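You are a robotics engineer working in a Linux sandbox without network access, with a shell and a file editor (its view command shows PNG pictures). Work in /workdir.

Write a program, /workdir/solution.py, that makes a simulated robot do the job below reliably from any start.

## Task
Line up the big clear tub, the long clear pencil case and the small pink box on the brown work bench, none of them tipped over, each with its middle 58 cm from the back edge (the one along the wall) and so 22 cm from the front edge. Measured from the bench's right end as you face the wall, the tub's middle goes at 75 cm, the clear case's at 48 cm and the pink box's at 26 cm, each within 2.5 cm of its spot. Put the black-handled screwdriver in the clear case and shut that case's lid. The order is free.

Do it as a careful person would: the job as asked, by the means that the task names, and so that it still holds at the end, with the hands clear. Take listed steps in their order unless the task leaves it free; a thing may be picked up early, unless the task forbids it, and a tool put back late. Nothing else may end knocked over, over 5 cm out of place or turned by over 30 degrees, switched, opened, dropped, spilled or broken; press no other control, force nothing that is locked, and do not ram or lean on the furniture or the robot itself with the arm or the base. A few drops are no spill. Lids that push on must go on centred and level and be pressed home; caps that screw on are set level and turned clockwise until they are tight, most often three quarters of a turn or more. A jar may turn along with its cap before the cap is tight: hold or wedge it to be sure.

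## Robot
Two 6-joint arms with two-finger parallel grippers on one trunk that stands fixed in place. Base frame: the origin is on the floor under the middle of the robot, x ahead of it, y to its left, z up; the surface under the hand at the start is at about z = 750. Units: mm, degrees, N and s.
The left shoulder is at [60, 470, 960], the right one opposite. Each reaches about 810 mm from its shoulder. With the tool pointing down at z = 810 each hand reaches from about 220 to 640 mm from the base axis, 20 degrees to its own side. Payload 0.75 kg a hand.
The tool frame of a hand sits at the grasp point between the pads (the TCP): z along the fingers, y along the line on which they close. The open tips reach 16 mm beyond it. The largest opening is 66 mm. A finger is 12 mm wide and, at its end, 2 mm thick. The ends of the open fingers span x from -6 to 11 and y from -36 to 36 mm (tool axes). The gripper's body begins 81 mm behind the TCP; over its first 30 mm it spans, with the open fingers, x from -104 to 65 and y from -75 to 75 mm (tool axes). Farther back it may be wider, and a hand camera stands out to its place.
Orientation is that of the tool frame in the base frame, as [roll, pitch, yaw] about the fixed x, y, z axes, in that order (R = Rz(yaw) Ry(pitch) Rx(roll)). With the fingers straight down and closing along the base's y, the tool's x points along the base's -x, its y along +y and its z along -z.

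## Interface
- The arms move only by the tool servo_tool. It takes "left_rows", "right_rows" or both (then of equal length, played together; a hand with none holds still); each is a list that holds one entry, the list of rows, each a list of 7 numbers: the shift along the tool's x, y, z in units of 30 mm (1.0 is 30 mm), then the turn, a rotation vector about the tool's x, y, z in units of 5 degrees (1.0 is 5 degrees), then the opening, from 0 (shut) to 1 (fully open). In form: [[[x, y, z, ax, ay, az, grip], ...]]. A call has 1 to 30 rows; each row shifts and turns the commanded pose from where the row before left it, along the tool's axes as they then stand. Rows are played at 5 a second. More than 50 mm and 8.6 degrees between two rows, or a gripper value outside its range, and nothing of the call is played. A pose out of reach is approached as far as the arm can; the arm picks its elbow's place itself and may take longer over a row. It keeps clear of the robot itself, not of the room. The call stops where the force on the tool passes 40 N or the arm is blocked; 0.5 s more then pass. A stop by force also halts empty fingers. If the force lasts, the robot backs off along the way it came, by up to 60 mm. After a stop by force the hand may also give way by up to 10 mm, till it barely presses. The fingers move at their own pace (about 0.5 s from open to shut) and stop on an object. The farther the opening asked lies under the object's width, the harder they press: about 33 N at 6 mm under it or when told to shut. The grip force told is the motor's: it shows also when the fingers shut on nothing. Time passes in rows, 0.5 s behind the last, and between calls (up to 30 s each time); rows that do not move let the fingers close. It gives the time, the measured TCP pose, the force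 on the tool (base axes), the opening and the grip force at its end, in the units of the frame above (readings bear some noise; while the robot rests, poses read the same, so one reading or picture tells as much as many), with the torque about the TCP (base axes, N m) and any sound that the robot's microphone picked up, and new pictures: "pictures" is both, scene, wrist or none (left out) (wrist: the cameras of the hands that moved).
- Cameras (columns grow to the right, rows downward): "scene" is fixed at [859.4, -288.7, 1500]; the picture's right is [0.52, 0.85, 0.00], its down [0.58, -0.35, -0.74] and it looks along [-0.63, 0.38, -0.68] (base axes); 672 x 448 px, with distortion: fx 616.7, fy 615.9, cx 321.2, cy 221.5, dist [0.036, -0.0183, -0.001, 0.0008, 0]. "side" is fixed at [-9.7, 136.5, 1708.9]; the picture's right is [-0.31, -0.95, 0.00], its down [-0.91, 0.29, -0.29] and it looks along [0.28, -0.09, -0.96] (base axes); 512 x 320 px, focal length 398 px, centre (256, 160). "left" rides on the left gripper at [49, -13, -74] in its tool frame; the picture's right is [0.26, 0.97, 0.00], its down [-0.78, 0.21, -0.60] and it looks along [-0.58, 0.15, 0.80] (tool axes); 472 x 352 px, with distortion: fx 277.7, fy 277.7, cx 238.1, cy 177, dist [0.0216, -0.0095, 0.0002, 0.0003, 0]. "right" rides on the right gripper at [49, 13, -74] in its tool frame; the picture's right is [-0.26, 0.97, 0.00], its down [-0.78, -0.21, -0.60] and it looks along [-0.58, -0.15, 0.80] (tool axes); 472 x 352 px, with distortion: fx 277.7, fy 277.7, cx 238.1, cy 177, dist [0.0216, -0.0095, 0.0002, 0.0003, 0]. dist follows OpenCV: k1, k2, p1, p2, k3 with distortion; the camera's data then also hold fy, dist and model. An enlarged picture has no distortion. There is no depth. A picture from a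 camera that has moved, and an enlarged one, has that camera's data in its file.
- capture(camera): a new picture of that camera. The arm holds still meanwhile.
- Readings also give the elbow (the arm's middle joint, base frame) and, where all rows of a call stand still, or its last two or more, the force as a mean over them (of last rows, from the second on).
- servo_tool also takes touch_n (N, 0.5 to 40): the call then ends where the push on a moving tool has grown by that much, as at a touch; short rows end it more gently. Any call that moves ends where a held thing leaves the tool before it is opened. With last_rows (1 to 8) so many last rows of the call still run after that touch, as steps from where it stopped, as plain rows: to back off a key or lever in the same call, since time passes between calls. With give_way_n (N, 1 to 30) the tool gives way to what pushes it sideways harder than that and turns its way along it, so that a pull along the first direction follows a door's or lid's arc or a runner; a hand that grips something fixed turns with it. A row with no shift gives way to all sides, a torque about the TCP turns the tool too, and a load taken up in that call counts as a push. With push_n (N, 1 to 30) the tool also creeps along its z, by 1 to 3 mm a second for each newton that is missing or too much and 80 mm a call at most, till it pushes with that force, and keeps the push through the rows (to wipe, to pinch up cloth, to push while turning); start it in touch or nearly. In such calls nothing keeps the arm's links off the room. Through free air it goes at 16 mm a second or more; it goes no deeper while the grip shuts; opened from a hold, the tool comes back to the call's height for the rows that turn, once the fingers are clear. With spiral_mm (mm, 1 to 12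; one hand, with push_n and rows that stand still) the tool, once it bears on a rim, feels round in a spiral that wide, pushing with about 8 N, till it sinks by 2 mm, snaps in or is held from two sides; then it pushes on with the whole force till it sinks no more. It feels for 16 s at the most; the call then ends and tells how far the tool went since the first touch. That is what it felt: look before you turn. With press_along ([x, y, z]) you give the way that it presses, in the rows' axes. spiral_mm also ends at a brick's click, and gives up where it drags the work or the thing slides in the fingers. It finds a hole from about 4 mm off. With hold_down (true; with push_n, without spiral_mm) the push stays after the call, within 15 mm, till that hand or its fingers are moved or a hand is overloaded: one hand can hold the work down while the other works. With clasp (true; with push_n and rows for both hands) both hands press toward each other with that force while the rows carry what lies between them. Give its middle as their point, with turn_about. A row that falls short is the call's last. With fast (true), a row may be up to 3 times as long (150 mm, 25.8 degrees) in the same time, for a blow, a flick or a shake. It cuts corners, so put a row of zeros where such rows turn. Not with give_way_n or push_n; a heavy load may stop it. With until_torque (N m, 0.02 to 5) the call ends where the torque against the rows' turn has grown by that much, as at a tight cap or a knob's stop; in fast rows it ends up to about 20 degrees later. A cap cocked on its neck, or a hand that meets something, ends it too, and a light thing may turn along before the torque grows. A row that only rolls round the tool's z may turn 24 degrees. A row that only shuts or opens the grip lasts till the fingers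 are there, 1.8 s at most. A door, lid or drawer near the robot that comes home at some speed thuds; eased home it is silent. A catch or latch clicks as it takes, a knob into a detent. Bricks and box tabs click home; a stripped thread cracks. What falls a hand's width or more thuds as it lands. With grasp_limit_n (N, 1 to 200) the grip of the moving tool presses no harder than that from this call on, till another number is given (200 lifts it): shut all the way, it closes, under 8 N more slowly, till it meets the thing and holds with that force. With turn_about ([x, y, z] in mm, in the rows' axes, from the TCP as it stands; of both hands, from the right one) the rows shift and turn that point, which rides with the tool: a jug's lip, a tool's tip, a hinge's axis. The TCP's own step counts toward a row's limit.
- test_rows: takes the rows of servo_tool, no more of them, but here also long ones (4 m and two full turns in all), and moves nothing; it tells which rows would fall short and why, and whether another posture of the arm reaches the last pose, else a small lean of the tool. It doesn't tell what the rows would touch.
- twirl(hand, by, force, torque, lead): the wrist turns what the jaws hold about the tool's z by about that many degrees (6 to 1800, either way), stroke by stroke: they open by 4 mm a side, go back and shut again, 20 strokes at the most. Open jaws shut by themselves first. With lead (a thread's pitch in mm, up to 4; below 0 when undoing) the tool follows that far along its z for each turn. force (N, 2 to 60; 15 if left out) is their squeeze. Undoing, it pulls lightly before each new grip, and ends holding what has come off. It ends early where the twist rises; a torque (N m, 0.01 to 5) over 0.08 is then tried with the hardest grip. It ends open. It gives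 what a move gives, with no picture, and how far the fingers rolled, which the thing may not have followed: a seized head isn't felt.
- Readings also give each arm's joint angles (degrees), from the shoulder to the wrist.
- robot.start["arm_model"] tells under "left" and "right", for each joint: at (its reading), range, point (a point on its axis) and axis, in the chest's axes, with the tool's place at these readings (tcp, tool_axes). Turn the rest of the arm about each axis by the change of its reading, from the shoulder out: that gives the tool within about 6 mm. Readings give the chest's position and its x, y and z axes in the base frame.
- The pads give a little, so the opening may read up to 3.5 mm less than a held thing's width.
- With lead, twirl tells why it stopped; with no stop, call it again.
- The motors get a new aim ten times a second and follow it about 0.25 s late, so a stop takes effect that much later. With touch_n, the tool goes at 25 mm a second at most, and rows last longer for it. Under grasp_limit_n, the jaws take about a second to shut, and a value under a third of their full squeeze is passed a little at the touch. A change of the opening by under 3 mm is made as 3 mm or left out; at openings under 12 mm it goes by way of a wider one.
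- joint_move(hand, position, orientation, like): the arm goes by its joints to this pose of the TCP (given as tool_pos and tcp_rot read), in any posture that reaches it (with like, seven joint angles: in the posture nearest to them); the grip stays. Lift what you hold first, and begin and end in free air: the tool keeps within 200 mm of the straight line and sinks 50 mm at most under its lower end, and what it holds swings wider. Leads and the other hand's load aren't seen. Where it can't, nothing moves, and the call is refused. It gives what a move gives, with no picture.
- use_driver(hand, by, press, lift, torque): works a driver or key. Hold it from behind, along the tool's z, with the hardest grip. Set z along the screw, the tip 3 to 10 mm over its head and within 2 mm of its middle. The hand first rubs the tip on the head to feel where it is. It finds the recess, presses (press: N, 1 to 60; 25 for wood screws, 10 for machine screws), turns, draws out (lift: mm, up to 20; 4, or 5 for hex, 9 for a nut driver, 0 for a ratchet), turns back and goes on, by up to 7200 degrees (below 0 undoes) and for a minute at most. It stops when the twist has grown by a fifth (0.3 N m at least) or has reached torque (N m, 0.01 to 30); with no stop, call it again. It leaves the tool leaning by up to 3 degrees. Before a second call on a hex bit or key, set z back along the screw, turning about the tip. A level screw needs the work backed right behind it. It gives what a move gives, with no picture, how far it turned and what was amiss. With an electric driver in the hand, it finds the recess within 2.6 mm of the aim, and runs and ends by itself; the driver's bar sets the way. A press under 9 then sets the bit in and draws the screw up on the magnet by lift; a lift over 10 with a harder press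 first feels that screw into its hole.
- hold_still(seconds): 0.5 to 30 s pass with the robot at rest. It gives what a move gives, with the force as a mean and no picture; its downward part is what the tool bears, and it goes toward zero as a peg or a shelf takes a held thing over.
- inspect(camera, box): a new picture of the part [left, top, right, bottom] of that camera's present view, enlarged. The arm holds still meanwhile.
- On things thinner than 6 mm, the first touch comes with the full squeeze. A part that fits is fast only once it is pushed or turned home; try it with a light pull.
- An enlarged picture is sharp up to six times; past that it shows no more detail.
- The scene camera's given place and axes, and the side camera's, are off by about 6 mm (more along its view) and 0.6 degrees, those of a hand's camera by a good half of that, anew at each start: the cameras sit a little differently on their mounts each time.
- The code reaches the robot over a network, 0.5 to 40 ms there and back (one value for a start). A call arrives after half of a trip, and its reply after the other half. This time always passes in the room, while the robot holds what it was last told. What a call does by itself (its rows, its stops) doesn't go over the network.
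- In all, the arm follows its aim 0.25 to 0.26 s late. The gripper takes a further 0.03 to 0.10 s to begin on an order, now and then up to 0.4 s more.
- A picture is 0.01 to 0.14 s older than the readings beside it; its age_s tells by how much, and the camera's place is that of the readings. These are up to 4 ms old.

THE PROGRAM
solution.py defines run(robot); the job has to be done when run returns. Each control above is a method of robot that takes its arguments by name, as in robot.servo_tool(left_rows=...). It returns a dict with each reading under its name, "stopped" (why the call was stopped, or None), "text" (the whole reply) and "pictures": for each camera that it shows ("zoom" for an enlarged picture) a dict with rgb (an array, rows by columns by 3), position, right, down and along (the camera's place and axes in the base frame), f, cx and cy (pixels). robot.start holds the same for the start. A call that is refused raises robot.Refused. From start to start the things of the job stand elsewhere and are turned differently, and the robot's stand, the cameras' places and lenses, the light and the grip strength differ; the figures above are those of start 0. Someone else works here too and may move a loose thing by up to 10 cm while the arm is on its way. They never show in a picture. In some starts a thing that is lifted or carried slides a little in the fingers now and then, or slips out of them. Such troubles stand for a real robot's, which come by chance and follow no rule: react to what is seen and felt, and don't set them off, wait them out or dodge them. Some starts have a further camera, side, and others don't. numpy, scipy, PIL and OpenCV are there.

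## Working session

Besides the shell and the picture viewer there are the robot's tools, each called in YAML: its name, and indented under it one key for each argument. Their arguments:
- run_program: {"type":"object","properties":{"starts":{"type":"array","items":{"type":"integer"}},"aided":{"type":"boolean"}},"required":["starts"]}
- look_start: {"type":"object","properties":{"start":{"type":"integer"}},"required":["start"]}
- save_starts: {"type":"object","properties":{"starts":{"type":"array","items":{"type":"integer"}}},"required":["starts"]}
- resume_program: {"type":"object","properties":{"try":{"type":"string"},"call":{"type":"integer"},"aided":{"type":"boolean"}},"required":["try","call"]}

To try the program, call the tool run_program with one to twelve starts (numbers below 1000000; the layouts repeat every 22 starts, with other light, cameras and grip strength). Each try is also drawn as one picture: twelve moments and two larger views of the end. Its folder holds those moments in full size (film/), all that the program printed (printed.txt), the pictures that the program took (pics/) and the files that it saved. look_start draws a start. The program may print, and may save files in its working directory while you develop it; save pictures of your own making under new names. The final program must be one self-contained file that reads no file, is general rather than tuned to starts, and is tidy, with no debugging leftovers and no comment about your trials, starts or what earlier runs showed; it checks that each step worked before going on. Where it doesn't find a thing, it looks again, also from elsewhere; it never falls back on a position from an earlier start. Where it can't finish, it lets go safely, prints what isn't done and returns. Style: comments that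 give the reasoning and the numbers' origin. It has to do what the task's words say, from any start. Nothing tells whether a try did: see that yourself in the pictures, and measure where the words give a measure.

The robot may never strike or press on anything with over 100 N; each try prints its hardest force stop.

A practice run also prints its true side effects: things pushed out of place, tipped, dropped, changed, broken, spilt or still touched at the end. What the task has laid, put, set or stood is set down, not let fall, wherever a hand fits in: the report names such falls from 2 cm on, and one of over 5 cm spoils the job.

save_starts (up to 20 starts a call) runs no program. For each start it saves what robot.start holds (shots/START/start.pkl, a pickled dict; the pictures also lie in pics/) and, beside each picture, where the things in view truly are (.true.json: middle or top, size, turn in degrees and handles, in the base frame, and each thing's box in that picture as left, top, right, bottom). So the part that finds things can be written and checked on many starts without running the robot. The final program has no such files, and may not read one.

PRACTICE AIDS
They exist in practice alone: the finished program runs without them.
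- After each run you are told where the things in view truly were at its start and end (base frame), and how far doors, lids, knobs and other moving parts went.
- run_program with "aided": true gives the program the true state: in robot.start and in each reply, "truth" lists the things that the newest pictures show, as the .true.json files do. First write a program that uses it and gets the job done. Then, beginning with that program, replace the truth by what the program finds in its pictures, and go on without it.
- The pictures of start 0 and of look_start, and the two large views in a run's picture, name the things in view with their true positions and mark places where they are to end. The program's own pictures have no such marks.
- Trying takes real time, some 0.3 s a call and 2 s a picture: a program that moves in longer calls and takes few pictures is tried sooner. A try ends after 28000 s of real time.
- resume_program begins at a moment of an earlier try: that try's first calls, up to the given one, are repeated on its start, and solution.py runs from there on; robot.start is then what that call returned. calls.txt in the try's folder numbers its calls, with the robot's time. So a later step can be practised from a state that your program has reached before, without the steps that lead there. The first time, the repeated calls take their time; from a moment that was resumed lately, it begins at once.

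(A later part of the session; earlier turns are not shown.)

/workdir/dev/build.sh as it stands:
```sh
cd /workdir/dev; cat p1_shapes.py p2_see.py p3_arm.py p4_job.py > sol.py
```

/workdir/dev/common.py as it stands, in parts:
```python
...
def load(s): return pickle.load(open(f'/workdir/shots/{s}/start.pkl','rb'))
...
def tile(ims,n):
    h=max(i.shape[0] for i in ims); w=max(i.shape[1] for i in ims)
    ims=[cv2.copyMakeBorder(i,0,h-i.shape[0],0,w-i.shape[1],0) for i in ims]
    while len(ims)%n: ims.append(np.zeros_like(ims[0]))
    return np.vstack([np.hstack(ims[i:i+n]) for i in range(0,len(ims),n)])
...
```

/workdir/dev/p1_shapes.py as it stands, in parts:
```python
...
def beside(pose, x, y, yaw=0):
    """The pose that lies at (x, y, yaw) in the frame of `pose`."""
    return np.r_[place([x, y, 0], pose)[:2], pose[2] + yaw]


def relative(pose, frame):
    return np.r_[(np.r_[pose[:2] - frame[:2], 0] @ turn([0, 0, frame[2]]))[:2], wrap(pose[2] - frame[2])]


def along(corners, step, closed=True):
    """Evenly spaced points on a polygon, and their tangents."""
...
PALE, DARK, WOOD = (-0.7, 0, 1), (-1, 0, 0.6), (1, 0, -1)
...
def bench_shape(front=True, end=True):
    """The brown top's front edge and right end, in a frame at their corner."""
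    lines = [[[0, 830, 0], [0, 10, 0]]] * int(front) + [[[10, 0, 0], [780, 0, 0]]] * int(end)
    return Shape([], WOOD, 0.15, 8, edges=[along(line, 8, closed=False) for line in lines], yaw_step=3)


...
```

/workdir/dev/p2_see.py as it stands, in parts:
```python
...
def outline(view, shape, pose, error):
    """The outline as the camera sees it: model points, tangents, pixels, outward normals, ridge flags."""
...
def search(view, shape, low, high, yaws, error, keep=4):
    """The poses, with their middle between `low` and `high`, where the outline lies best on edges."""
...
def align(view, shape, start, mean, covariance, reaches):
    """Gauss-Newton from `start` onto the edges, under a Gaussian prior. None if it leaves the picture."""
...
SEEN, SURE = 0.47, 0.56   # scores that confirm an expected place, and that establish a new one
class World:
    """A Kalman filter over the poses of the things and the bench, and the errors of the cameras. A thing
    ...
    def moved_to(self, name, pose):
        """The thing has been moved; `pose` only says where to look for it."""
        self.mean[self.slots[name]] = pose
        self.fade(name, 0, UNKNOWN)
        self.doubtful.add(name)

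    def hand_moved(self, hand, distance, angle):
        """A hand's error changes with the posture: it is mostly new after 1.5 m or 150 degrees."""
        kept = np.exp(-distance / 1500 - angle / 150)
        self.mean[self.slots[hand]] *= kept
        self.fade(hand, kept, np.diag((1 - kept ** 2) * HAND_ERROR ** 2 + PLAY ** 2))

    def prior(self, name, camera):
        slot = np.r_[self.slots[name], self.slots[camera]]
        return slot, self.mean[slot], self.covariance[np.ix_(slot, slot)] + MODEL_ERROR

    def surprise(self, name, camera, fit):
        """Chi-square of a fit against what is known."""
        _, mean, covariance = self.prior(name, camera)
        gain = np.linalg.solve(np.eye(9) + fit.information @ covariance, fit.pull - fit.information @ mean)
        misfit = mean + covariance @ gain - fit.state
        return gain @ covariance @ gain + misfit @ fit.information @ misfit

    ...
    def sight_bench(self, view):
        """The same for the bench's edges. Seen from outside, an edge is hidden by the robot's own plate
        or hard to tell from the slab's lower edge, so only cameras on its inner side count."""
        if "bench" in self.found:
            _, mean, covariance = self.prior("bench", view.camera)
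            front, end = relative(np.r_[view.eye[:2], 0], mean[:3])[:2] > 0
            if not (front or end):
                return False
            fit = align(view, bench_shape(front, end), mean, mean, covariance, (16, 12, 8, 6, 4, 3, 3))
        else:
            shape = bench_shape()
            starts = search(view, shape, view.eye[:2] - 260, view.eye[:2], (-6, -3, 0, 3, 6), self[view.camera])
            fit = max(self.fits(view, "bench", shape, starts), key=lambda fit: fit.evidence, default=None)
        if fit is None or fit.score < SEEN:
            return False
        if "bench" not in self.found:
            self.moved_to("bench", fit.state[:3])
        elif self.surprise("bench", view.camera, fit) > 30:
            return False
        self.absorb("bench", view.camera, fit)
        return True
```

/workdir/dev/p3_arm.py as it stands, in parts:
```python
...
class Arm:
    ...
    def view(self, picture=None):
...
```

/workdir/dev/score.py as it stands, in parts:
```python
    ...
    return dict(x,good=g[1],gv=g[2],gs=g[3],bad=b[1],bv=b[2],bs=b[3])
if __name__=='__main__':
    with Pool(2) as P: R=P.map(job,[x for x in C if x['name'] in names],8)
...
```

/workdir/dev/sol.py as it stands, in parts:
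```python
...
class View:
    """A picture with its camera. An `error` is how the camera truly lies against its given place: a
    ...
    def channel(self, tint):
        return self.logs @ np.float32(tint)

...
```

```bash
cd /workdir/dev; cat vl.py; sed -n '/^def measure/,/^def align/p' p2_see.py; cat data.py; for d in ../runs/015_* ../runs/016_* ../runs/017_*; do echo $d; grep ' bench ' $d/out.txt | awk '{printf "%s %s %s %s%s%s | ", $1,substr($2,1,2),$4,$7,$8,$9} END {print ""}'; grep END $d/out.txt; done
```

```text
# view logged sightings: vl.py run n1 n2 ... (or NO)
from data import *
d=glob.glob(f'/workdir/runs/{sys.argv[1]}')[0]; L=pickle.load(open(d+'/log.pkl','rb')); ims=[]; W=sol.World()
for e in L:
    if not(str(e['n']) in sys.argv[2:] or f"{e['n']}{e['name'][0]}" in sys.argv[2:] or('NO' in sys.argv and not e['ok'])): continue
    v=sol.View(e['camera'],e['picture'],e['eye'],e['axes'],e['pivot'])
    im=cv2.convertScaleAbs(e['picture']['rgb'][:,:,::-1].copy(),alpha=1.3)
    u=np.unpackbits(e['usable'])[:v.usable.size].reshape(v.usable.shape).astype(bool); im[~u]=im[~u]//2+np.uint8([50,0,0])
    sh=sol.bench_shape() if e['name']=='bench' else e.get('shape') or W.shapes[e['name']]
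    for st,col in((e['prior'][0][0],(0,255,255)),(e['state'],(0,255,0))):
        if st is not None:
            for q in sol.outline(v,sh,st[:3],st[3:])[2]:
                if abs(q).max()<2000: cv2.circle(im,tuple(np.int32(q.round())),1,col,-1)
    cv2.putText(im,f"{e['n']} {e['camera']} {e['name']} {e['ok']} {e['score'] or 0:.2f}",(3,14),0,.5,(255,255,0),1); ims.append(im)
cv2.imwrite('/tmp/a.png',tile(ims[:9],min(3,len(ims))))
def measure(view, shape, state, reach):
    """Find the edge within `reach` px of each outline point, and linearise those offsets."""
    points, tangents, pixels, normals, is_ridge = outline(view, shape, state[:3], state[3:])
    shown = view.shows(pixels)
    if shown.sum() < 12:
        return None
    all_kinds = np.where(is_ridge, 4, np.round(np.arctan2(tangents[:, 1], tangents[:, 0]) * 2 / np.pi) % 4).astype(int)
    points, pixels, normals, is_ridge = (a[shown] for a in (points, pixels, normals, is_ridge))
    flank = int(np.clip(round(1.6 * view.scale(state[:3])), 2, 5))   # px from a ridge to the ground beside it
    across = np.arange(-reach - 1 - flank, reach + 2 + flank)[:, None, None] * normals[:, None, None]
    lengthwise = np.array([-2, 0, 2])[:, None] * (normals[:, ::-1] * [1, -1])[:, None, None]
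    grid = np.float32(pixels[:, None, None] + across + lengthwise).reshape(len(points), -1, 2)
    colours = cv2.remap(view.logs, grid, None, cv2.INTER_LINEAR, borderMode=cv2.BORDER_REPLICATE)
    colours = colours.reshape(len(points), -1, 3, 3).mean(2)
    profiles = np.where(is_ridge[:, None], colours @ PALE, colours @ shape.tint)
    contrast = np.where(is_ridge, RIDGE_CONTRAST, shape.contrast)[:, None]

    def at(k):
        return profiles[:, flank + k:flank + k + 2 * reach + 3]

    ridge = at(0) - 0.75 * np.maximum(at(-flank), at(flank)) - 0.25 * np.minimum(at(-flank), at(flank))
    response = np.maximum(np.where(is_ridge[:, None], ridge, at(-1) - at(1)), 0)
    before, here, after = response[:, :-2], response[:, 1:-1], response[:, 2:]
    strength = here ** 2 / (here ** 2 + contrast ** 2) * (here >= before) * (here >= after)
    nearness = np.exp(-np.linspace(-1, 1, 2 * reach + 1) ** 2)
    best = np.arange(len(points)), (strength * nearness).argmax(1)
    bend = np.minimum(before[best] - 2 * here[best] + after[best], -1e-6)
    offsets = best[1] - reach + np.clip(0.5 * (before[best] - after[best]) / bend, -0.5, 0.5)

    slopes = np.array([((view.pixels(place(points, s[:3]), s[3:]) - pixels) * normals).sum(1) / 0.05
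                       for s in state + 0.05 * np.eye(9)]).T
    weights = (strength * nearness)[best] / (1 + (2 * offsets / reach) ** 2) / (reach / 2) ** 2
    information = (slopes.T * weights) @ slopes

    hits, kinds = np.zeros(len(shown)), all_kinds
    hits[shown] = strength[best] * np.exp(-(offsets / max(1.5, 1.2 * view.scale(state[:3]))) ** 2 / 2)
    shown[shown] = colours[..., 2].min(1) < GLARE

    def rating(doubt):
        """A geometric mean over the four sides and the ridges: an outline that has slid along a long side
        still matches that side, but must not rate well. A hidden point counts as `doubt` of a point that
        is neither hit nor missed."""
        counts = np.bincount(kinds, np.where(shown, 1, doubt), 5) + 1e-6
        means = np.bincount(kinds, np.where(shown, hits, doubt * 0.4), 5) / counts
        return colour * np.exp(np.average(np.log(means + 0.04), weights=counts ** 0.5))

    colour = view.colour_match(shape, state)
    return Fit(state, information, information @ state + (slopes.T * weights) @ offsets, rating(0.05), rating(0.7))


def align(view, shape, start, mean, covariance, reaches):
import sys,glob,pickle,numpy as np
sys.path.insert(0,'/workdir/dev')
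from common import *
import sol
NM={'case':'clear pencil case','pink box':'pink box','tub':'storage tub','screwdriver':'screwdriver'}
def tpose(T,n):
    t=T.get(NM[n]); return None if t is None else np.array([*t['centre'][:2],t['yaw']+(90 if n in sol.BOXES else 0)],float)
def old(zoom=False):
    for d in sorted(glob.glob('/workdir/runs/008_*')+glob.glob('/workdir/runs/005_*')):
        for e in pickle.load(open(d+'/log.pkl','rb')):
            if ('zoom' in e['cam'])==zoom and e['tag'][0] not in 'rl': yield d.split('start')[1]+':'+e['tag'],e['cam'],e['pic'],e['T'],e['state']
def shots():
    for s in range(40):
        st=load(s); T=truth(s)
        for c in ('scene','side'):
            if c in st['pictures']: yield f's{s}',c,st['pictures'][c],T,st
def mkview(cam,p,state=None):
    if cam in('left','right'):
        class R: start=state
        w=sol.World(); a=sol.Arm(R,w,cam); return a.view(p)
    return sol.View(cam,p)
def overlay(view,rgb,shape,state,half=60,s=3,col=(0,255,0)):
    pts,_,px,_,rid=sol.outline(view,shape,state[:3],state[3:])
    c=px.mean(0); k=s*60/half
    M=np.array([[k,0,-k*c[0]+60*s],[0,k,-k*c[1]+60*s]])
    im=cv2.warpAffine(cv2.convertScaleAbs(rgb[:,:,::-1].copy(),alpha=1.3),M,(120*s,120*s),flags=cv2.INTER_CUBIC)
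    for q,r in zip(px@M[:,:2].T+M[:,2],rid): cv2.circle(im,tuple(np.int32(q.round())),1,(0,0,255) if r else col,-1)
    return im
../runs/015_start7
13 ri ok d[-7,4,-2] | 16 ri ok d[-7,3,-3] | 18 sc ok d[-5,1,-1] | 19 si ok d[-2,-2,0] | 21 le ok d[-2,-2,0] | 24 le ok d[-2,-2,0] | 295 sc ok d[-3,-1,0] | 296 si ok d[-2,-1,0] | 
../runs/016_start0
13 ri ok d[-17,6,-2] | 16 ri ok d[-10,2,-2] | 18 sc ok d[-8,1,0] | 19 si ok d[-6,-1,0] | 21 le ok d[-7,3,0] | 24 le NO 3,0] | 
END {'case': [-6, 3], 'pink': [-101, -77], 'tub': [106, 44]} sd [-134, 189, -14] lid 115.0 115.0
../runs/016_start1
13 ri ok d[-23,-3,0] | 16 ri NO -3,0] | 19 sc ok d[-18,-3,0] | 20 si ok d[-8,-2,0] | 22 le ok d[-5,1,0] | 25 le ok d[-5,1,0] | 295 sc ok d[-2,0,0] | 296 si ok d[-1,2,0] | 
END {'case': [-8, 4], 'pink': [2, 5], 'tub': [-8, 4]} sd [6, -3, 87] lid -0.0 115.0
../runs/016_start10
13 ri ok d[-26,11,1] | 16 ri NO 11,1] | 19 sc ok d[-12,7,0] | 20 si ok d[-7,0,0] | 22 le ok d[-4,0,-1] | 25 le ok d[-4,0,-1] | 263 sc ok d[-6,0,0] | 264 si ok d[-5,-1,0] | 
END {'case': [-6, 3], 'pink': [2, 2], 'tub': [-3, 6]} sd [0, -12, 90] lid -0.0 115.0
../runs/016_start3
13 ri ok d[-2,-19,4] | 16 ri ok d[-4,-10,4] | 19 sc ok d[-2,-11,0] | 20 si ok d[0,-5,0] | 22 le NO -5,0] | 25 le ok d[4,-5,0] | 320 sc ok d[3,-1,0] | 321 si ok d[3,1,0] | 367 sc ok d[4,2,0] | 368 si ok d[4,3,0] | 
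END {'case': [1, 4], 'pink': [-3, 1], 'tub': [-2, -2]} sd [3, -7, -90] lid -0.0 115.0
../runs/016_start6
13 ri ok d[-11,3,2] | 16 ri ok d[-9,-1,2] | 19 sc ok d[-11,-1,0] | 20 si ok d[-10,-1,0] | 22 le ok d[-7,0,0] | 25 le ok d[-7,-1,0] | 256 sc ok d[-3,-1,0] | 257 si ok d[-2,0,0] | 
END {'case': [-11, -1], 'pink': [-3, 3], 'tub': [-5, 0]} sd [7, 8, -91] lid -0.0 114.9
../runs/016_start8
13 ri ok d[-11,-9,-3] | 16 ri ok d[-7,-5,-1] | 18 sc ok d[-3,-7,0] | 19 si ok d[-1,-8,0] | 21 le ok d[-1,-8,0] | 24 le ok d[-1,-8,0] | 403 sc ok d[-1,-9,1] | 404 si ok d[-1,-9,0] | 429 sc ok d[0,-9,0] | 430 si ok d[0,-9,0] | 
END {'case': [-1, -2], 'pink': [-3, -10], 'tub': [1, -5]} sd [-7, -5, -92] lid -0.0 114.7
../runs/017_start0
13 ri ok d[-17,6,-2] | 16 ri ok d[-29,9,-3] | 18 sc ok d[-24,6,-1] | 19 si ok d[-17,1,0] | 21 le ok d[-17,4,0] | 24 le ok d[-18,4,0] | 259 sc ok d[-12,1,0] | 260 si ok d[-11,1,0] | 
END {'case': [-12, 0], 'pink': [-7, 8], 'tub': [-12, 6]} sd [0, -5, -90] lid -0.0 113.7
../runs/017_start3
13 ri ok d[-2,-16,3] | 16 ri ok d[-5,-9,3] | 19 sc ok d[-2,-9,0] | 20 si ok d[-1,-4,0] | 22 le NO -5,0] | 25 le ok d[4,-5,0] | 265 sc ok d[1,0,0] | 266 si ok d[2,1,0] | 289 sc ok d[4,2,0] | 290 si ok d[4,3,0] | 
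END {'case': [1, -4], 'pink': [0, 0], 'tub': [-3, -1]} sd [5, -8, -89] lid -0.0 115.0
../runs/017_start8
13 ri ok d[-9,-6,-3] | 16 ri ok d[-5,-6,-1] | 18 sc ok d[-2,-8,0] | 19 si ok d[0,-8,0] | 21 le ok d[0,-9,0] | 24 le ok d[0,-9,0] | 350 sc ok d[1,-8,0] | 351 si ok d[2,-9,0] | 433 sc ok d[3,-9,0] | 434 si ok d[2,-9,0] | 
END {'case': [6, -8], 'pink': [0, -11], 'tub': [-1, -6]} sd [4, 6, -90] lid -0.0 115.0
```

```bash
cd /workdir/dev; python vl.py 017_start0 13 16 18b 19b 21 24 && cp /tmp/a.png /tmp/a0.png; python vl.py 017_start8 13 16 18b 19b 21 24 && cp /tmp/a.png /tmp/a8.png; grep -n -A12 'def tile' common.py
```

```text
29:def tile(ims,n):
30-    h=max(i.shape[0] for i in ims); w=max(i.shape[1] for i in ims)
31-    ims=[cv2.copyMakeBorder(i,0,h-i.shape[0],0,w-i.shape[1],0) for i in ims]
32-    while len(ims)%n: ims.append(np.zeros_like(ims[0]))
33-    return np.vstack([np.hstack(ims[i:i+n]) for i in range(0,len(ims),n)])
34-def rrect(a,b,r,n=6):
35-    P=[]
36-    for k,(sx,sy) in enumerate([(1,1),(-1,1),(-1,-1),(1,-1)]):
37-        for t in np.linspace(0,np.pi/2,n)+k*np.pi/2: P.append([sx*(a-r)+r*np.cos(t),sy*(b-r)+r*np.sin(t)])
38-    P=np.array(P+[P[0]]); 
39-    return np.vstack([np.linspace(P[i],P[i+1],6,endpoint=False) for i in range(len(P)-1)]+[P[-1:]])
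40-def boxlines(c,w,l,h,ang=115,yaw=0):
41-    P=rrect(w/2,l/2,6); rim=np.c_[P,np.full(len(P),h)]; bot=np.c_[P,np.zeros(len(P))]
```

View /tmp/a0.png

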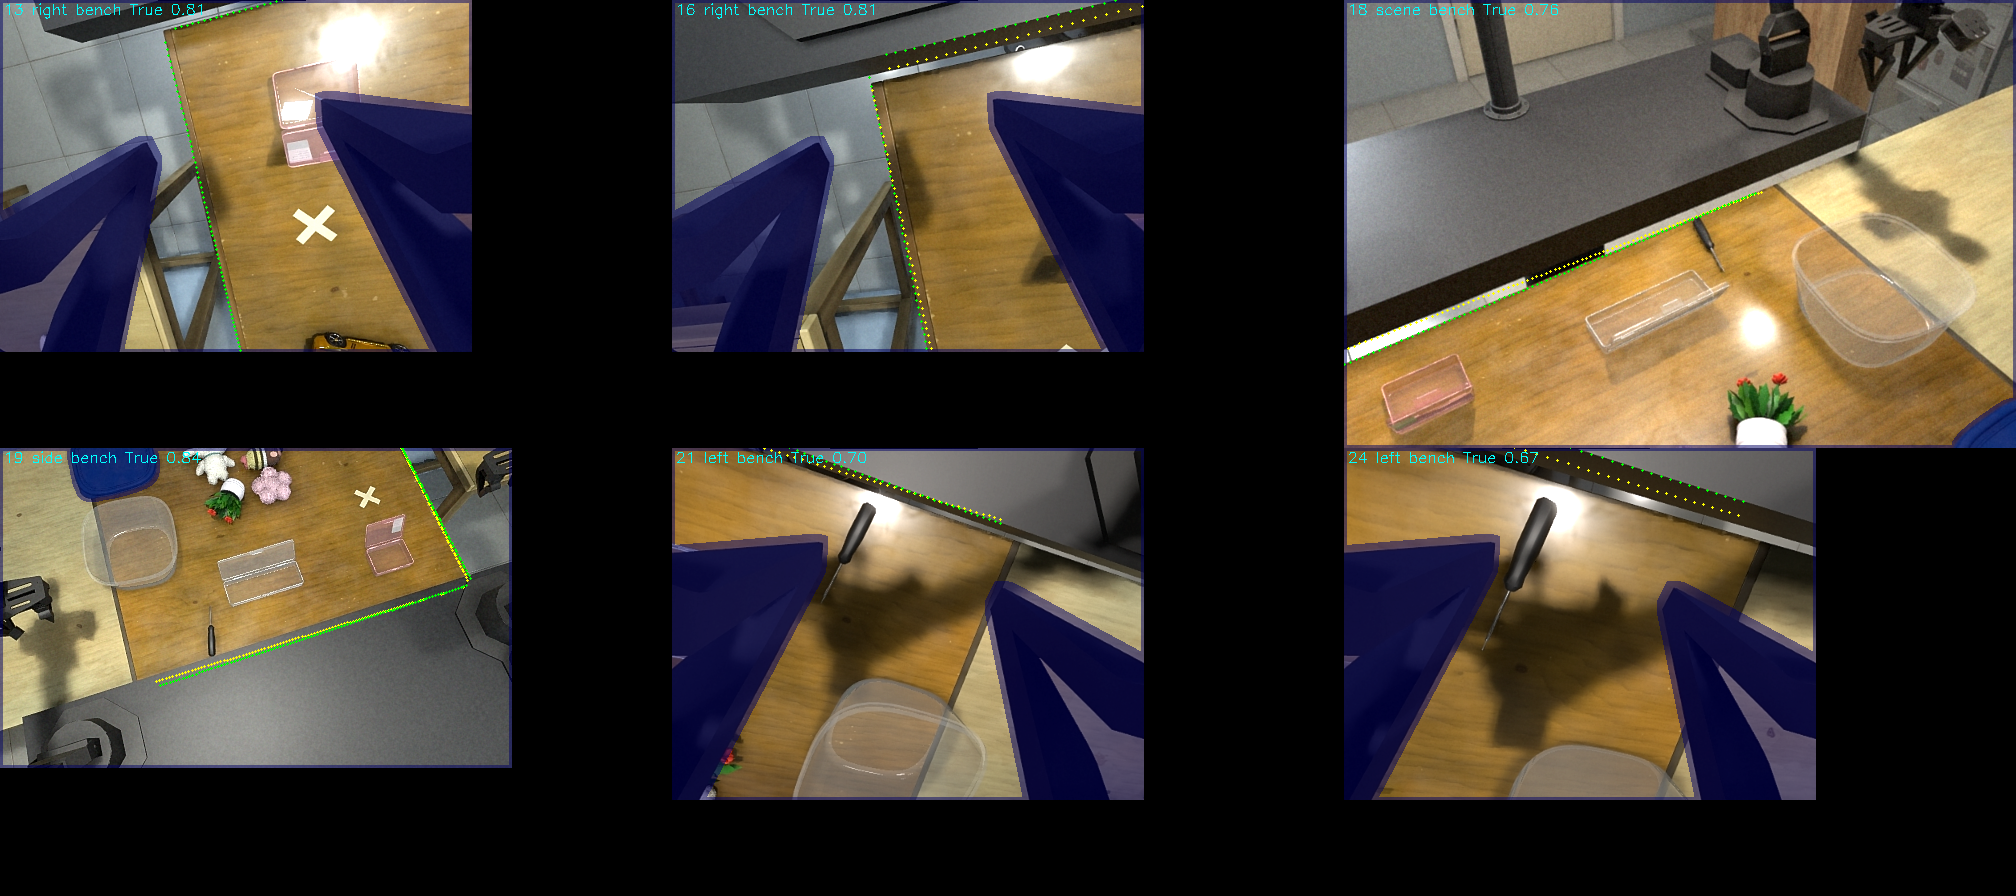

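View /tmp/a8.png

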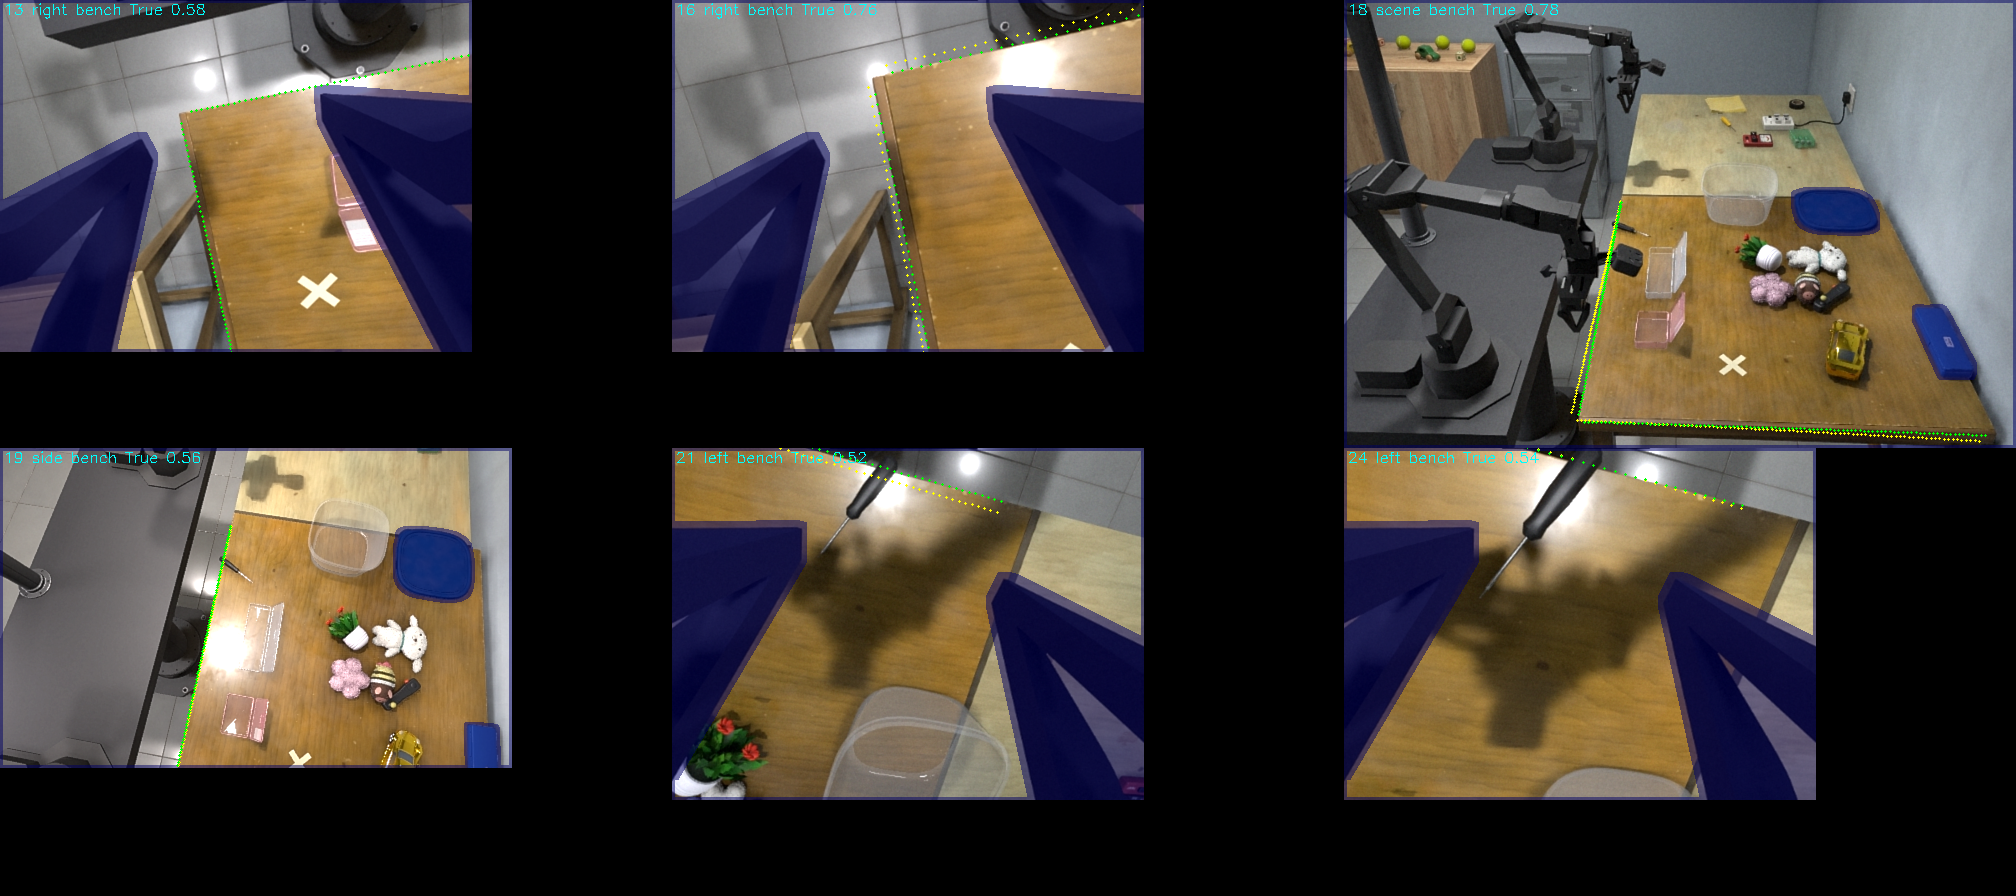

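```bash
cd /workdir/dev; cat > bv.py <<'E'
# tint maps of logged bench views
from data import *
ims=[]
for r in sys.argv[1:]:
    L=pickle.load(open(f'/workdir/runs/{r}/log.pkl','rb'))
    for e in [e for e in L if e['name']=='bench' and e['camera'] in('left','right')][:4]:
        v=sol.View(e['camera'],e['picture'],e['eye'],e['axes'],e['pivot'])
        t=v.channel(sol.WOOD)[:200]
        im=cv2.applyColorMap(np.uint8(np.clip((t+.2)/1.8*255,0,255)),cv2.COLORMAP_TURBO)
        cv2.putText(im,f"{r} {e['n']}",(3,190),0,.5,(255,255,255),1); ims.append(im)
bar=cv2.applyColorMap(np.uint8(np.tile(np.linspace(0,255,472*4),(20,1))),cv2.COLORMAP_TURBO)
for k in np.arange(0,1.6,.2): cv2.putText(bar,f'{k:.1f}',(int((k+.2)/1.8*472*4),15),0,.5,(0,0,0),1)
cv2.imwrite('/tmp/a.png',np.vstack([tile(ims,4),bar]))
E
python bv.py 017_start0 017_start8 017_start3 016_start1 016_start10 016_start6
```

```text
(no output)
```

View /tmp/a.png

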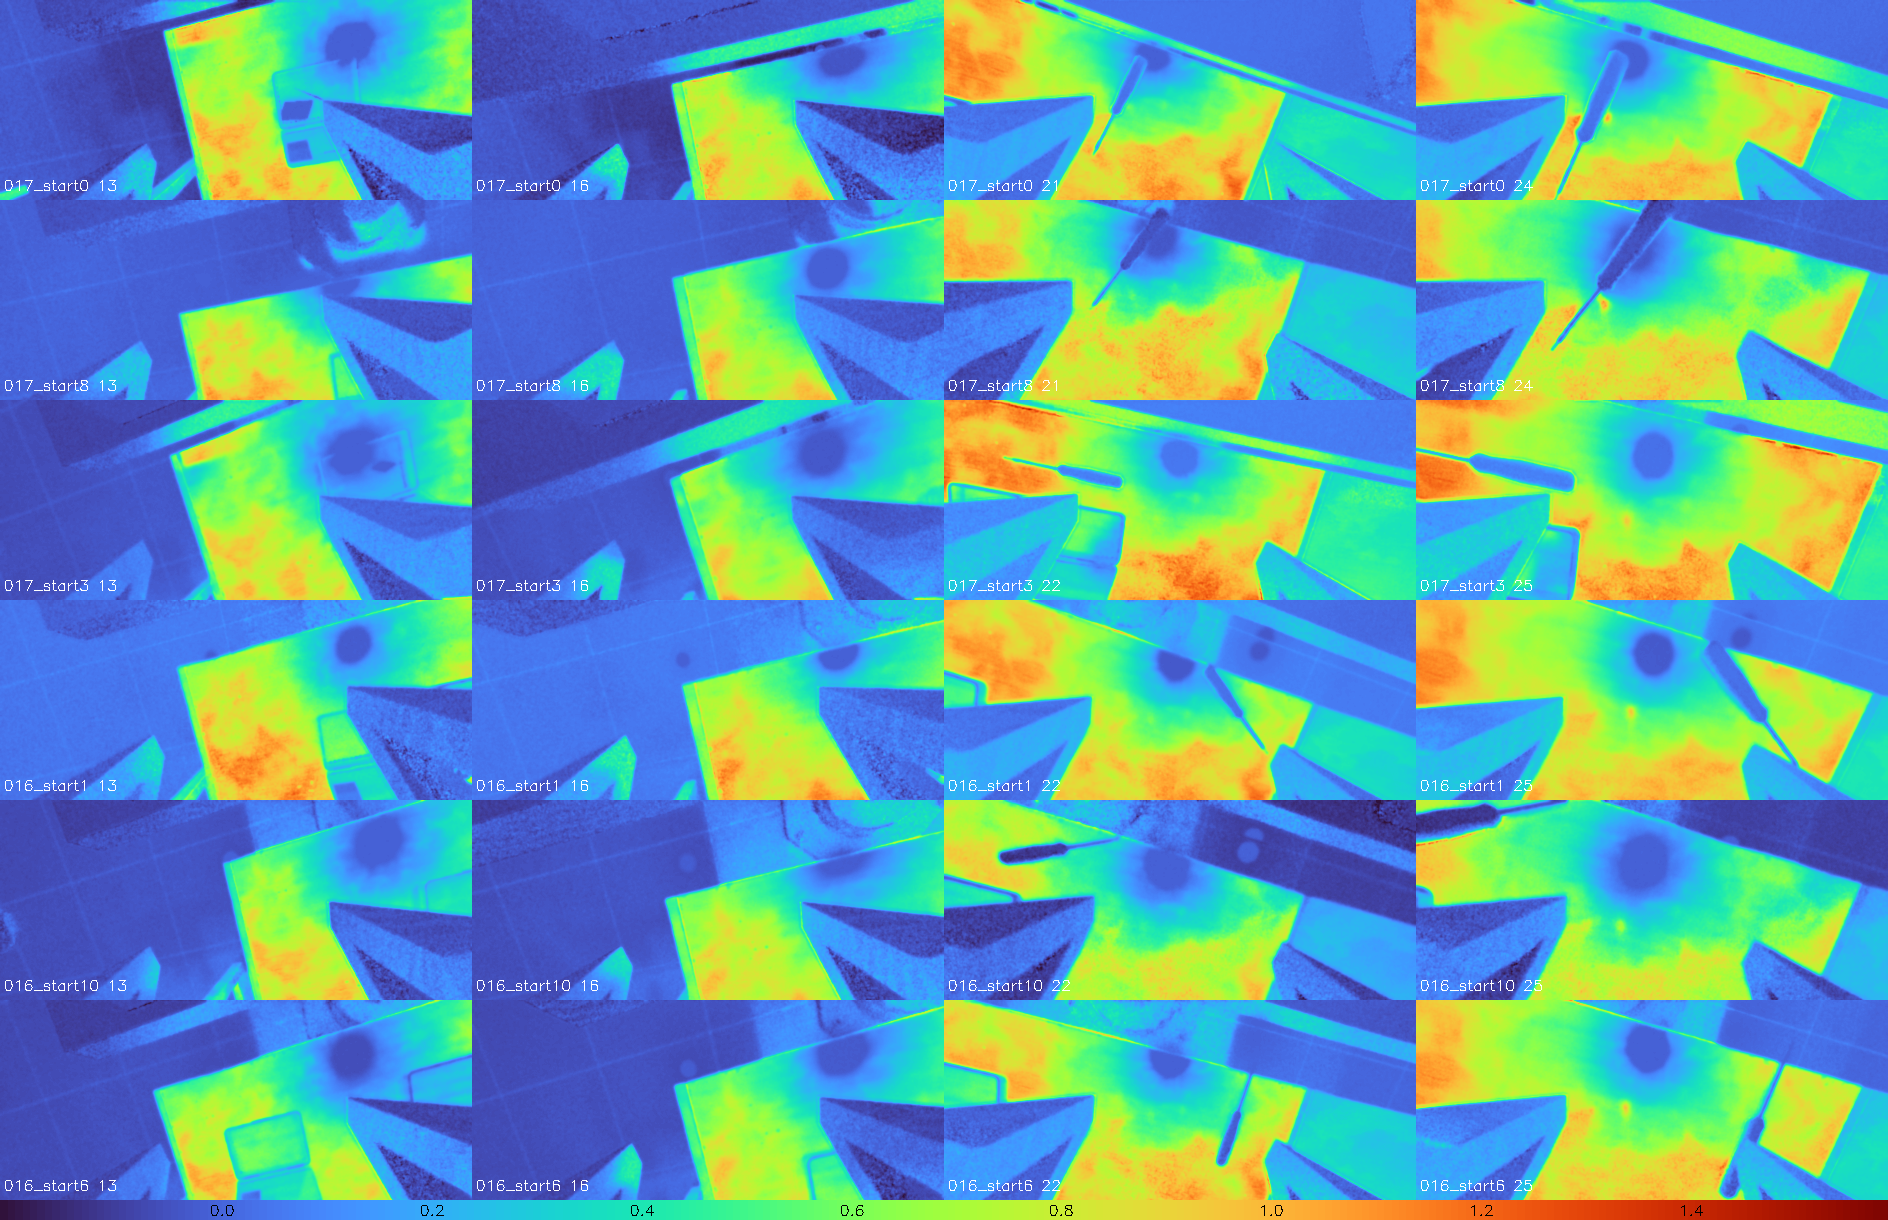

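```bash
cd /workdir/dev; sed -n '/    for x, y in product(\*(np.arange/,/^def measure/p' p2_see.py; cat > bv2.py <<'E'
from data import *
ims=[]
for r in sys.argv[1:]:
    L=pickle.load(open(f'/workdir/runs/{r}/log.pkl','rb'))
    for e in [e for e in L if e['name']=='bench' and e['camera'] in('left','right')][:4]:
        v=sol.View(e['camera'],e['picture'],e['eye'],e['axes'],e['pivot'])
        t=(np.maximum(v.logs,np.log(65))@np.float32(sol.WOOD))[:200]
        im=cv2.applyColorMap(np.uint8(np.clip((t+.2)/1.8*255,0,255)),cv2.COLORMAP_TURBO)
        cv2.putText(im,f"{r} {e['n']}",(3,190),0,.5,(255,255,255),1); ims.append(im)
cv2.imwrite('/tmp/a.png',cv2.resize(tile(ims,4),None,fx=.7,fy=.7,interpolation=cv2.INTER_AREA))
E
python bv2.py 017_start0 017_start8 017_start3 016_start1 016_start10 016_start6
```

```text
    for x, y in product(*(np.arange(a + tile / 2, b + tile / 2, tile) for a, b in zip(low, high))):
        for yaw in yaws:
            points, _, pixels, normals, is_ridge = outline(view, shape, (x, y, yaw), error)
            if view.shows(pixels).mean() < 0.05:
                break
            use = np.flatnonzero(~is_ridge)[::1 + len(points) // 90]
            points, pixels, normals = place(points[use], (x, y, yaw)), pixels[use], normals[use]
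            slopes = np.float32([view.pixels(points + step, error) - pixels for step in np.eye(3)[:2]])
            moved = (shifts @ slopes.reshape(2, -1)).reshape(len(shifts), -1, 2) + np.float32(pixels + 0.5)
            column, row = np.clip(moved, 0, np.float32([width - 1, height - 1])).astype(np.int32).transpose(2, 0, 1)
            direction = np.round(np.arctan2(normals[:, 1], normals[:, 0]) * 8 / np.pi).astype(np.int32) % 16
            scores = maps.ravel()[(direction * height + row) * width + column].mean(1)
            found.append((scores.max(), *(shifts[scores.argmax()] + (x, y)), yaw))
    best = []
    for _, *pose in sorted(found, reverse=True)[:300]:
        if all(np.linalg.norm(pose[:2] - b[:2]) > 12 or abs(wrap(pose[2] - b[2], shape.period)) > 15 for b in best):
            best.append(np.array(pose))
    return best[:keep]


@dataclass
class Fit:
    state: np.ndarray         # the pose (3 numbers) and the camera's error (6)
    information: np.ndarray   # what the edges tell about the state, as A and b of: x'Ax/2 - b'x
    pull: np.ndarray
    score: float              # 0 to 1: how much of the visible outline lies on edges
    evidence: float           # the same for the whole outline, with hidden parts left in doubt


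def measure(view, shape, state, reach):
```

View /tmp/a.png

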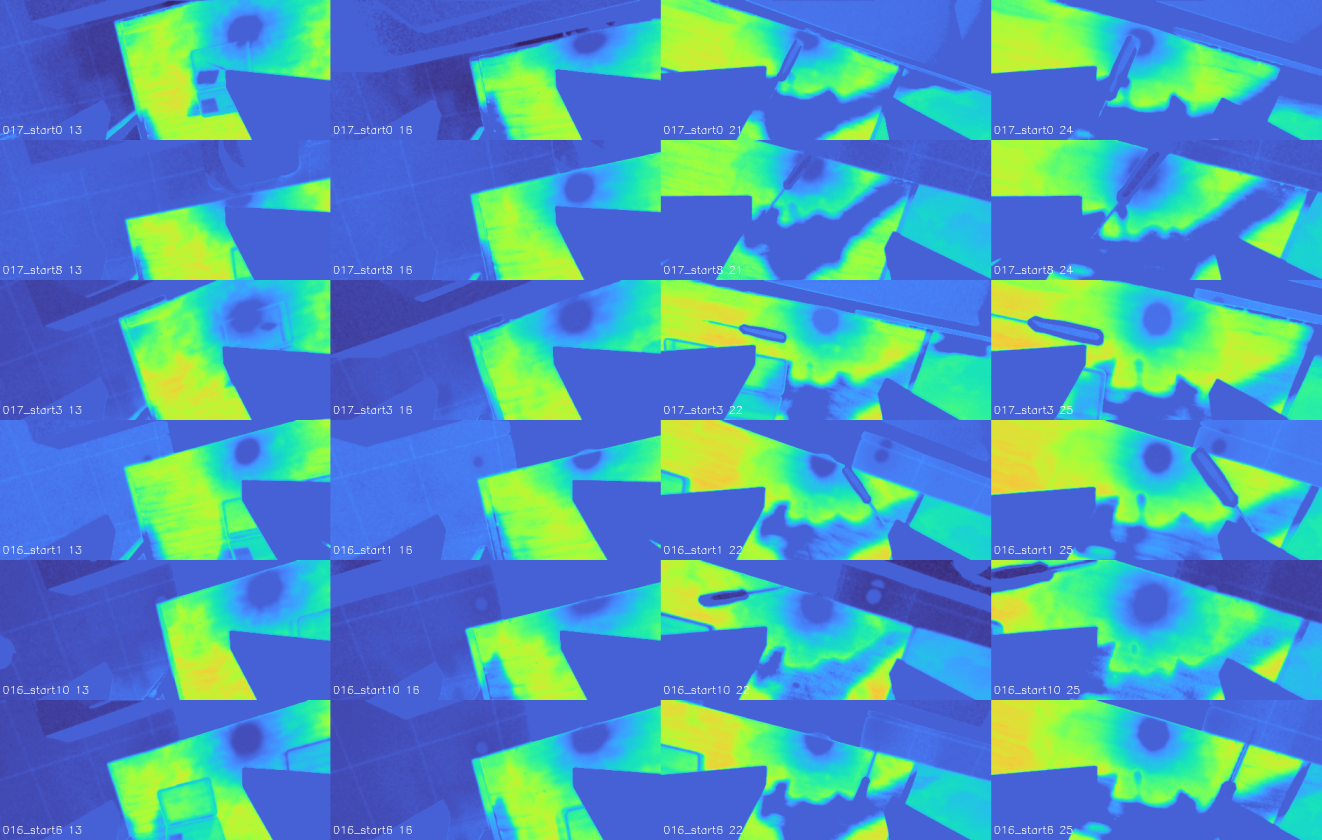

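```bash
cd /workdir/dev; python - <<'E'
import re
s=open('p1_shapes.py').read()
s=s.replace('''@dataclass
class Shape:''','''def looks_wooden(logs):
    """The bench lights the side of the robot's plate brown as well, but leaves it darker than 55."""
    return np.mean((logs[:, 0] > np.log(63)) & (logs @ WOOD > 0.1))


@dataclass
class Shape:''')
s=s.replace('''    return Shape([], WOOD, 0.15, 8, edges=[along(line, 8, closed=False) for line in lines], yaw_step=3)
''','''    edges = [along(line, 8, closed=False) for line in lines]
    core = np.vstack([points + inset * np.abs(tangents[:, [1, 0, 2]]) for points, tangents in edges
                      for inset in (5, 15, 25)])
    return Shape([], WOOD, 0.15, 8, edges=edges, core=core, looks=looks_wooden, yaw_step=3)
''')
open('p1_shapes.py','w').write(s)
s=open('p2_see.py').read()
i=s.index('        if "bench" in self.found:\n            _, mean')
s=s[:i]+'''        known = "bench" in self.found
        if known:
            front, end = relative(np.r_[view.eye[:2], 0], self["bench"])[:2] > 0
            if not (front or end):
                return False
            shape, starts = bench_shape(front, end), [beside(self["bench"], 0, y) for y in (0, -15, 15)]
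        else:
            shape = bench_shape()
            starts = search(view, shape, view.eye[:2] - 260, view.eye[:2], (-6, -3, 0, 3, 6), self[view.camera])
        # The plate's edge runs close beside the front edge, so each start is tried at several distances.
        starts = [beside(start, x, 0) for start in starts for x in (0, -14, 14, -28, 28)]
        fits = [fit for fit in self.fits(view, "bench", shape, starts)
                if fit.score > SEEN and not (known and self.surprise("bench", view.camera, fit) > 30)]
        if not fits:
            return False
        fit = max(fits, key=lambda fit: fit.evidence)
        if not known:
            self.moved_to("bench", fit.state[:3])
        self.absorb("bench", view.camera, fit)
        return True
'''
open('p2_see.py','w').write(s)
E
sh build.sh
cat > replay.py <<'E'
# replay the filter on logged pictures: replay.py [every] [noside] runs...
from data import *
from scipy.spatial.transform import Rotation
import time
def I(a): return np.round(a).astype(int).tolist()
def replay(r,every,noside,verbose=False,ims=None):
    L=pickle.load(open(f'/workdir/runs/{r}/log.pkl','rb')); W=sol.World(); last={}; lastn=None; out=[]; rel={}
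    tb=next(e['truth'] for e in L if e['name']=='bench' and e['truth'] is not None)
    ab=W.absorb; lf={}
    def absorb(n,c,f): lf['f']=f; ab(n,c,f)
    W.absorb=absorb
    def bench(v,e):
        t=time.time(); ok=W.sight_bench(v)
        if ok or e['name']=='bench': out.append(f"{e['n']}{v.camera[:2]}"+(f"{I(W['bench']-tb)[:2]}{lf['f'].score:.2f}" if ok else 'NO'))
        if ok and ims is not None and v.camera in('left','right'):
            im=cv2.convertScaleAbs(e['picture']['rgb'][:,:,::-1].copy(),alpha=1.3); st=lf['f'].state
            for q in sol.outline(v,sol.bench_shape(),st[:3],st[3:])[2]:
                if abs(q).max()<2000: cv2.circle(im,tuple(np.int32(q.round())),1,(0,255,0),-1)
            cv2.putText(im,f"{r} {e['n']} {lf['f'].score:.2f}",(3,214),0,.5,(255,255,0),1); ims.append(im[:220])
    for e in L:
        if noside and e['camera']=='side': continue
        v=sol.View(e['camera'],e['picture'],e['eye'],e['axes'],e['pivot'])
        v.usable=np.unpackbits(e['usable'])[:v.usable.size].reshape(v.usable.shape).astype(bool)
        c=v.camera; hand=c in('left','right')
        if hand and e['n']!=lastn:
            p,a=last.get(c,(np.array([350,0,1030.]),v.axes)); W.hand_moved(c,np.linalg.norm(v.pivot-p),np.degrees(Rotation.from_matrix(a@v.axes.T).magnitude())); last[c]=(v.pivot,v.axes)
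        lastn=e['n']; n=e['name']
        if n=='bench': bench(v,e); continue
        if e['ok']:
            sh=e.get('shape') or W.shapes[n]; W.shapes[n]=sh; st=e['state']
            if e['prior'][0][1][0,0]>1000: W.moved_to(n,st[:3])
            _,mean,cov=W.prior(n,c); loose=sol.block_diag(np.diag([15.**2,15**2,10**2]),cov[3:,3:])
            f=sol.align(v,sh,st,np.r_[st[:3],mean[3:]],loose,(3,3))
            if f:
                if not(np.abs(f.state[:3]-W[n]).max()<30 and W.surprise(n,c,f)<30): W.moved_to(n,f.state[:3])
                W.absorb(n,c,f)
                if every and hand: bench(v,e)
                if e['truth'] is not None and e['fresh'] and n in sol.SPOTS and hand:
                    rel.setdefault(n,[]).append(sol.relative(W[n],W['bench'])[:2]-(e['truth']-tb)[:2])
    if verbose: print(' '.join(out).replace(', ',','))
    print(r,'bench',I(W['bench']-tb),'rel last',{n[:4]:I(x[-1]) for n,x in rel.items()},'max',{n[:4]:I(np.abs(x).max(0)) for n,x in rel.items()})
    return np.array([x[-1] for x in rel.values()]),np.vstack(list(rel.values()))
if __name__=='__main__':
    runs=[a for a in sys.argv[1:] if '_' in a] or '015_start7 016_start1 016_start10 016_start3 016_start6 016_start8 017_start0 017_start3 017_start8'.split()
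    ims=[] if 'show' in sys.argv else None
    R=[replay(r,'every' in sys.argv,'noside' in sys.argv,'v' in sys.argv,ims) for r in runs]
    for k in(0,1): A=np.vstack([r[k] for r in R]); print('rms',np.sqrt((A**2).mean(0)).round(1),'mean',A.mean(0).round(1),'max',np.abs(A).max(0).round(1))
    if ims: cv2.imwrite('/tmp/a.png',tile(ims[:20],4))
E
(time python replay.py v) > /tmp/r1.txt 2>&1 & (time python replay.py every) > /tmp/r2.txt 2>&1; wait; cat /tmp/r1.txt /tmp/r2.txt | tr -d "'"
```

```text
13ri[-7,4]0.64 16ri[-7,3]0.66 18sc[-5,1]0.71 19si[-2,-2]0.70 21leNO 24le[-2,-2]0.49 295sc[-3,-2]0.71 296si[-2,-1]0.69
015_start7 bench [-2, 0, 0] rel last {case: [4, 2], pink: [-1, 3], tub: [6, 0]} max {case: [4, 2], pink: [1, 3], tub: [6, 1]}
13ri[-23,-3]0.59 16ri[-14,-1]0.67 19sc[-12,1]0.80 20si[-6,2]0.66 22leNO 25leNO 295sc[-2,2]0.79 296si[-1,3]0.66
016_start1 bench [-1, 3, 0] rel last {case: [11, -6], pink: [0, -5], tub: [4, -3]} max {case: [11, 8], pink: [2, 6], tub: [6, 7]}
13ri[-26,11]0.65 16ri[-11,16]0.56 19sc[-9,15]0.71 20si[-7,12]0.59 22leNO 25leNO 263sc[-6,12]0.72 264si[-5,8]0.79
016_start10 bench [-4, 8, 0] rel last {case: [6, -18], pink: [-4, -14], tub: [-2, -15]} max {case: [6, 20], pink: [4, 16], tub: [2, 16]}
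13ri[-2,-19]0.70 16ri[-4,-10]0.49 19sc[-1,-10]0.84 20si[0,-4]0.62 22leNO 25le[4,-5]0.53 320sc[3,-1]0.82 321si[4,2]0.63 367sc[5,3]0.81 368si[5,4]0.61
016_start3 bench [5, 4, 0] rel last {case: [-8, 0], pink: [-3, 2], tub: [-4, 5]} max {case: [15, 11], pink: [3, 3], tub: [4, 5]}
13ri[-11,3]0.59 16ri[-9,-1]0.61 19sc[-11,-1]0.55 20si[-10,-1]0.64 22le[-7,0]0.49 25leNO 256sc[-3,-1]0.55 257si[-2,0]0.64
016_start6 bench [-2, 1, 0] rel last {case: [13, 0], pink: [1, 1], tub: [5, 3]} max {case: [13, 6], pink: [4, 1], tub: [5, 3]}
13ri[-11,-9]0.58 16ri[-7,-4]0.71 18sc[-4,-7]0.68 19si[-1,-7]0.55 21leNO 24leNO 403sc[0,-9]0.63 404si[0,-9]0.56 429sc[0,-9]0.63 430si[0,-9]0.56
016_start8 bench [1, -9, 0] rel last {case: [-5, 6], pink: [0, 6], tub: [-9, 0]} max {case: [18, 11], pink: [2, 6], tub: [9, 8]}
13ri[-17,5]0.78 16ri[-9,1]0.62 18sc[-7,0]0.75 19si[-6,-1]0.86 21leNO 24le[-6,3]0.54 259sc[-4,1]0.76 260si[-3,1]0.86
017_start0 bench [-3, 2, 0] rel last {case: [6, -2], pink: [-3, -1], tub: [-3, -7]} max {case: [6, 9], pink: [3, 3], tub: [3, 7]}
13ri[-2,-16]0.69 16ri[-5,-8]0.51 19sc[-2,-9]0.84 20si[-1,-3]0.62 22leNO 25le[4,-4]0.53 265sc[1,0]0.81 266si[2,3]0.63 289sc[4,3]0.81 290si[4,4]0.61
017_start3 bench [5, 5, 0] rel last {case: [-6, 1], pink: [0, 0], tub: [-2, 4]} max {case: [8, 4], pink: [1, 3], tub: [2, 4]}
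13ri[-9,-6]0.57 16ri[-5,-6]0.70 18sc[-2,-8]0.68 19si[0,-8]0.54 21leNO 24leNO 350sc[2,-8]0.63 351si[2,-9]0.56 433sc[3,-9]0.62 434si[3,-9]0.56
017_start8 bench [3, -9, 0] rel last {case: [-12, 5], pink: [0, 3], tub: [-7, 7]} max {case: [12, 13], pink: [1, 7], tub: [7, 10]}
rms [5.8 6.4] mean [-0.5 -0.8] max [12.8 18.3]
rms [4.2 6.9] mean [ 0.7 -0.1] max [18.2 20.1]

real	0m19.504s
user	0m19.218s
sys	0m0.175s
015_start7 bench [-2, 1, 0] rel last {case: [3, 0], pink: [0, -1], tub: [6, -3]} max {case: [3, 3], pink: [1, 2], tub: [6, 3]}
016_start1 bench [-1, 3, 0] rel last {case: [10, -5], pink: [-1, -4], tub: [2, -2]} max {case: [10, 8], pink: [2, 4], tub: [6, 7]}
016_start10 bench [-4, 4, 0] rel last {case: [6, -18], pink: [-2, -7], tub: [2, -9]} max {case: [6, 20], pink: [2, 16], tub: [4, 16]}
016_start3 bench [6, 4, 0] rel last {case: [-8, -1], pink: [-4, -3], tub: [-3, 1]} max {case: [15, 8], pink: [4, 5], tub: [3, 2]}
016_start6 bench [-1, 2, 0] rel last {case: [11, -1], pink: [1, -2], tub: [3, 1]} max {case: [11, 7], pink: [4, 2], tub: [6, 4]}
016_start8 bench [1, 0, 0] rel last {case: [-4, -4], pink: [0, -2], tub: [-9, -8]} max {case: [19, 11], pink: [2, 3], tub: [9, 8]}
017_start0 bench [-2, 1, 0] rel last {case: [6, -1], pink: [-1, -3], tub: [-1, -8]} max {case: [6, 8], pink: [1, 3], tub: [2, 8]}
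017_start3 bench [4, 5, 0] rel last {case: [-5, 0], pink: [-1, -5], tub: [-1, 0]} max {case: [7, 6], pink: [1, 5], tub: [1, 3]}
017_start8 bench [2, 0, 0] rel last {case: [-11, -4], pink: [1, -5], tub: [-5, -2]} max {case: [11, 13], pink: [2, 5], tub: [5, 4]}
rms [5.1 5.3] mean [-0.2 -3.5] max [11.2 18.3]
rms [4.  6.1] mean [ 0.9 -2.9] max [18.8 20.1]

real	0m30.979s
user	0m30.532s
sys	0m0.159s
```

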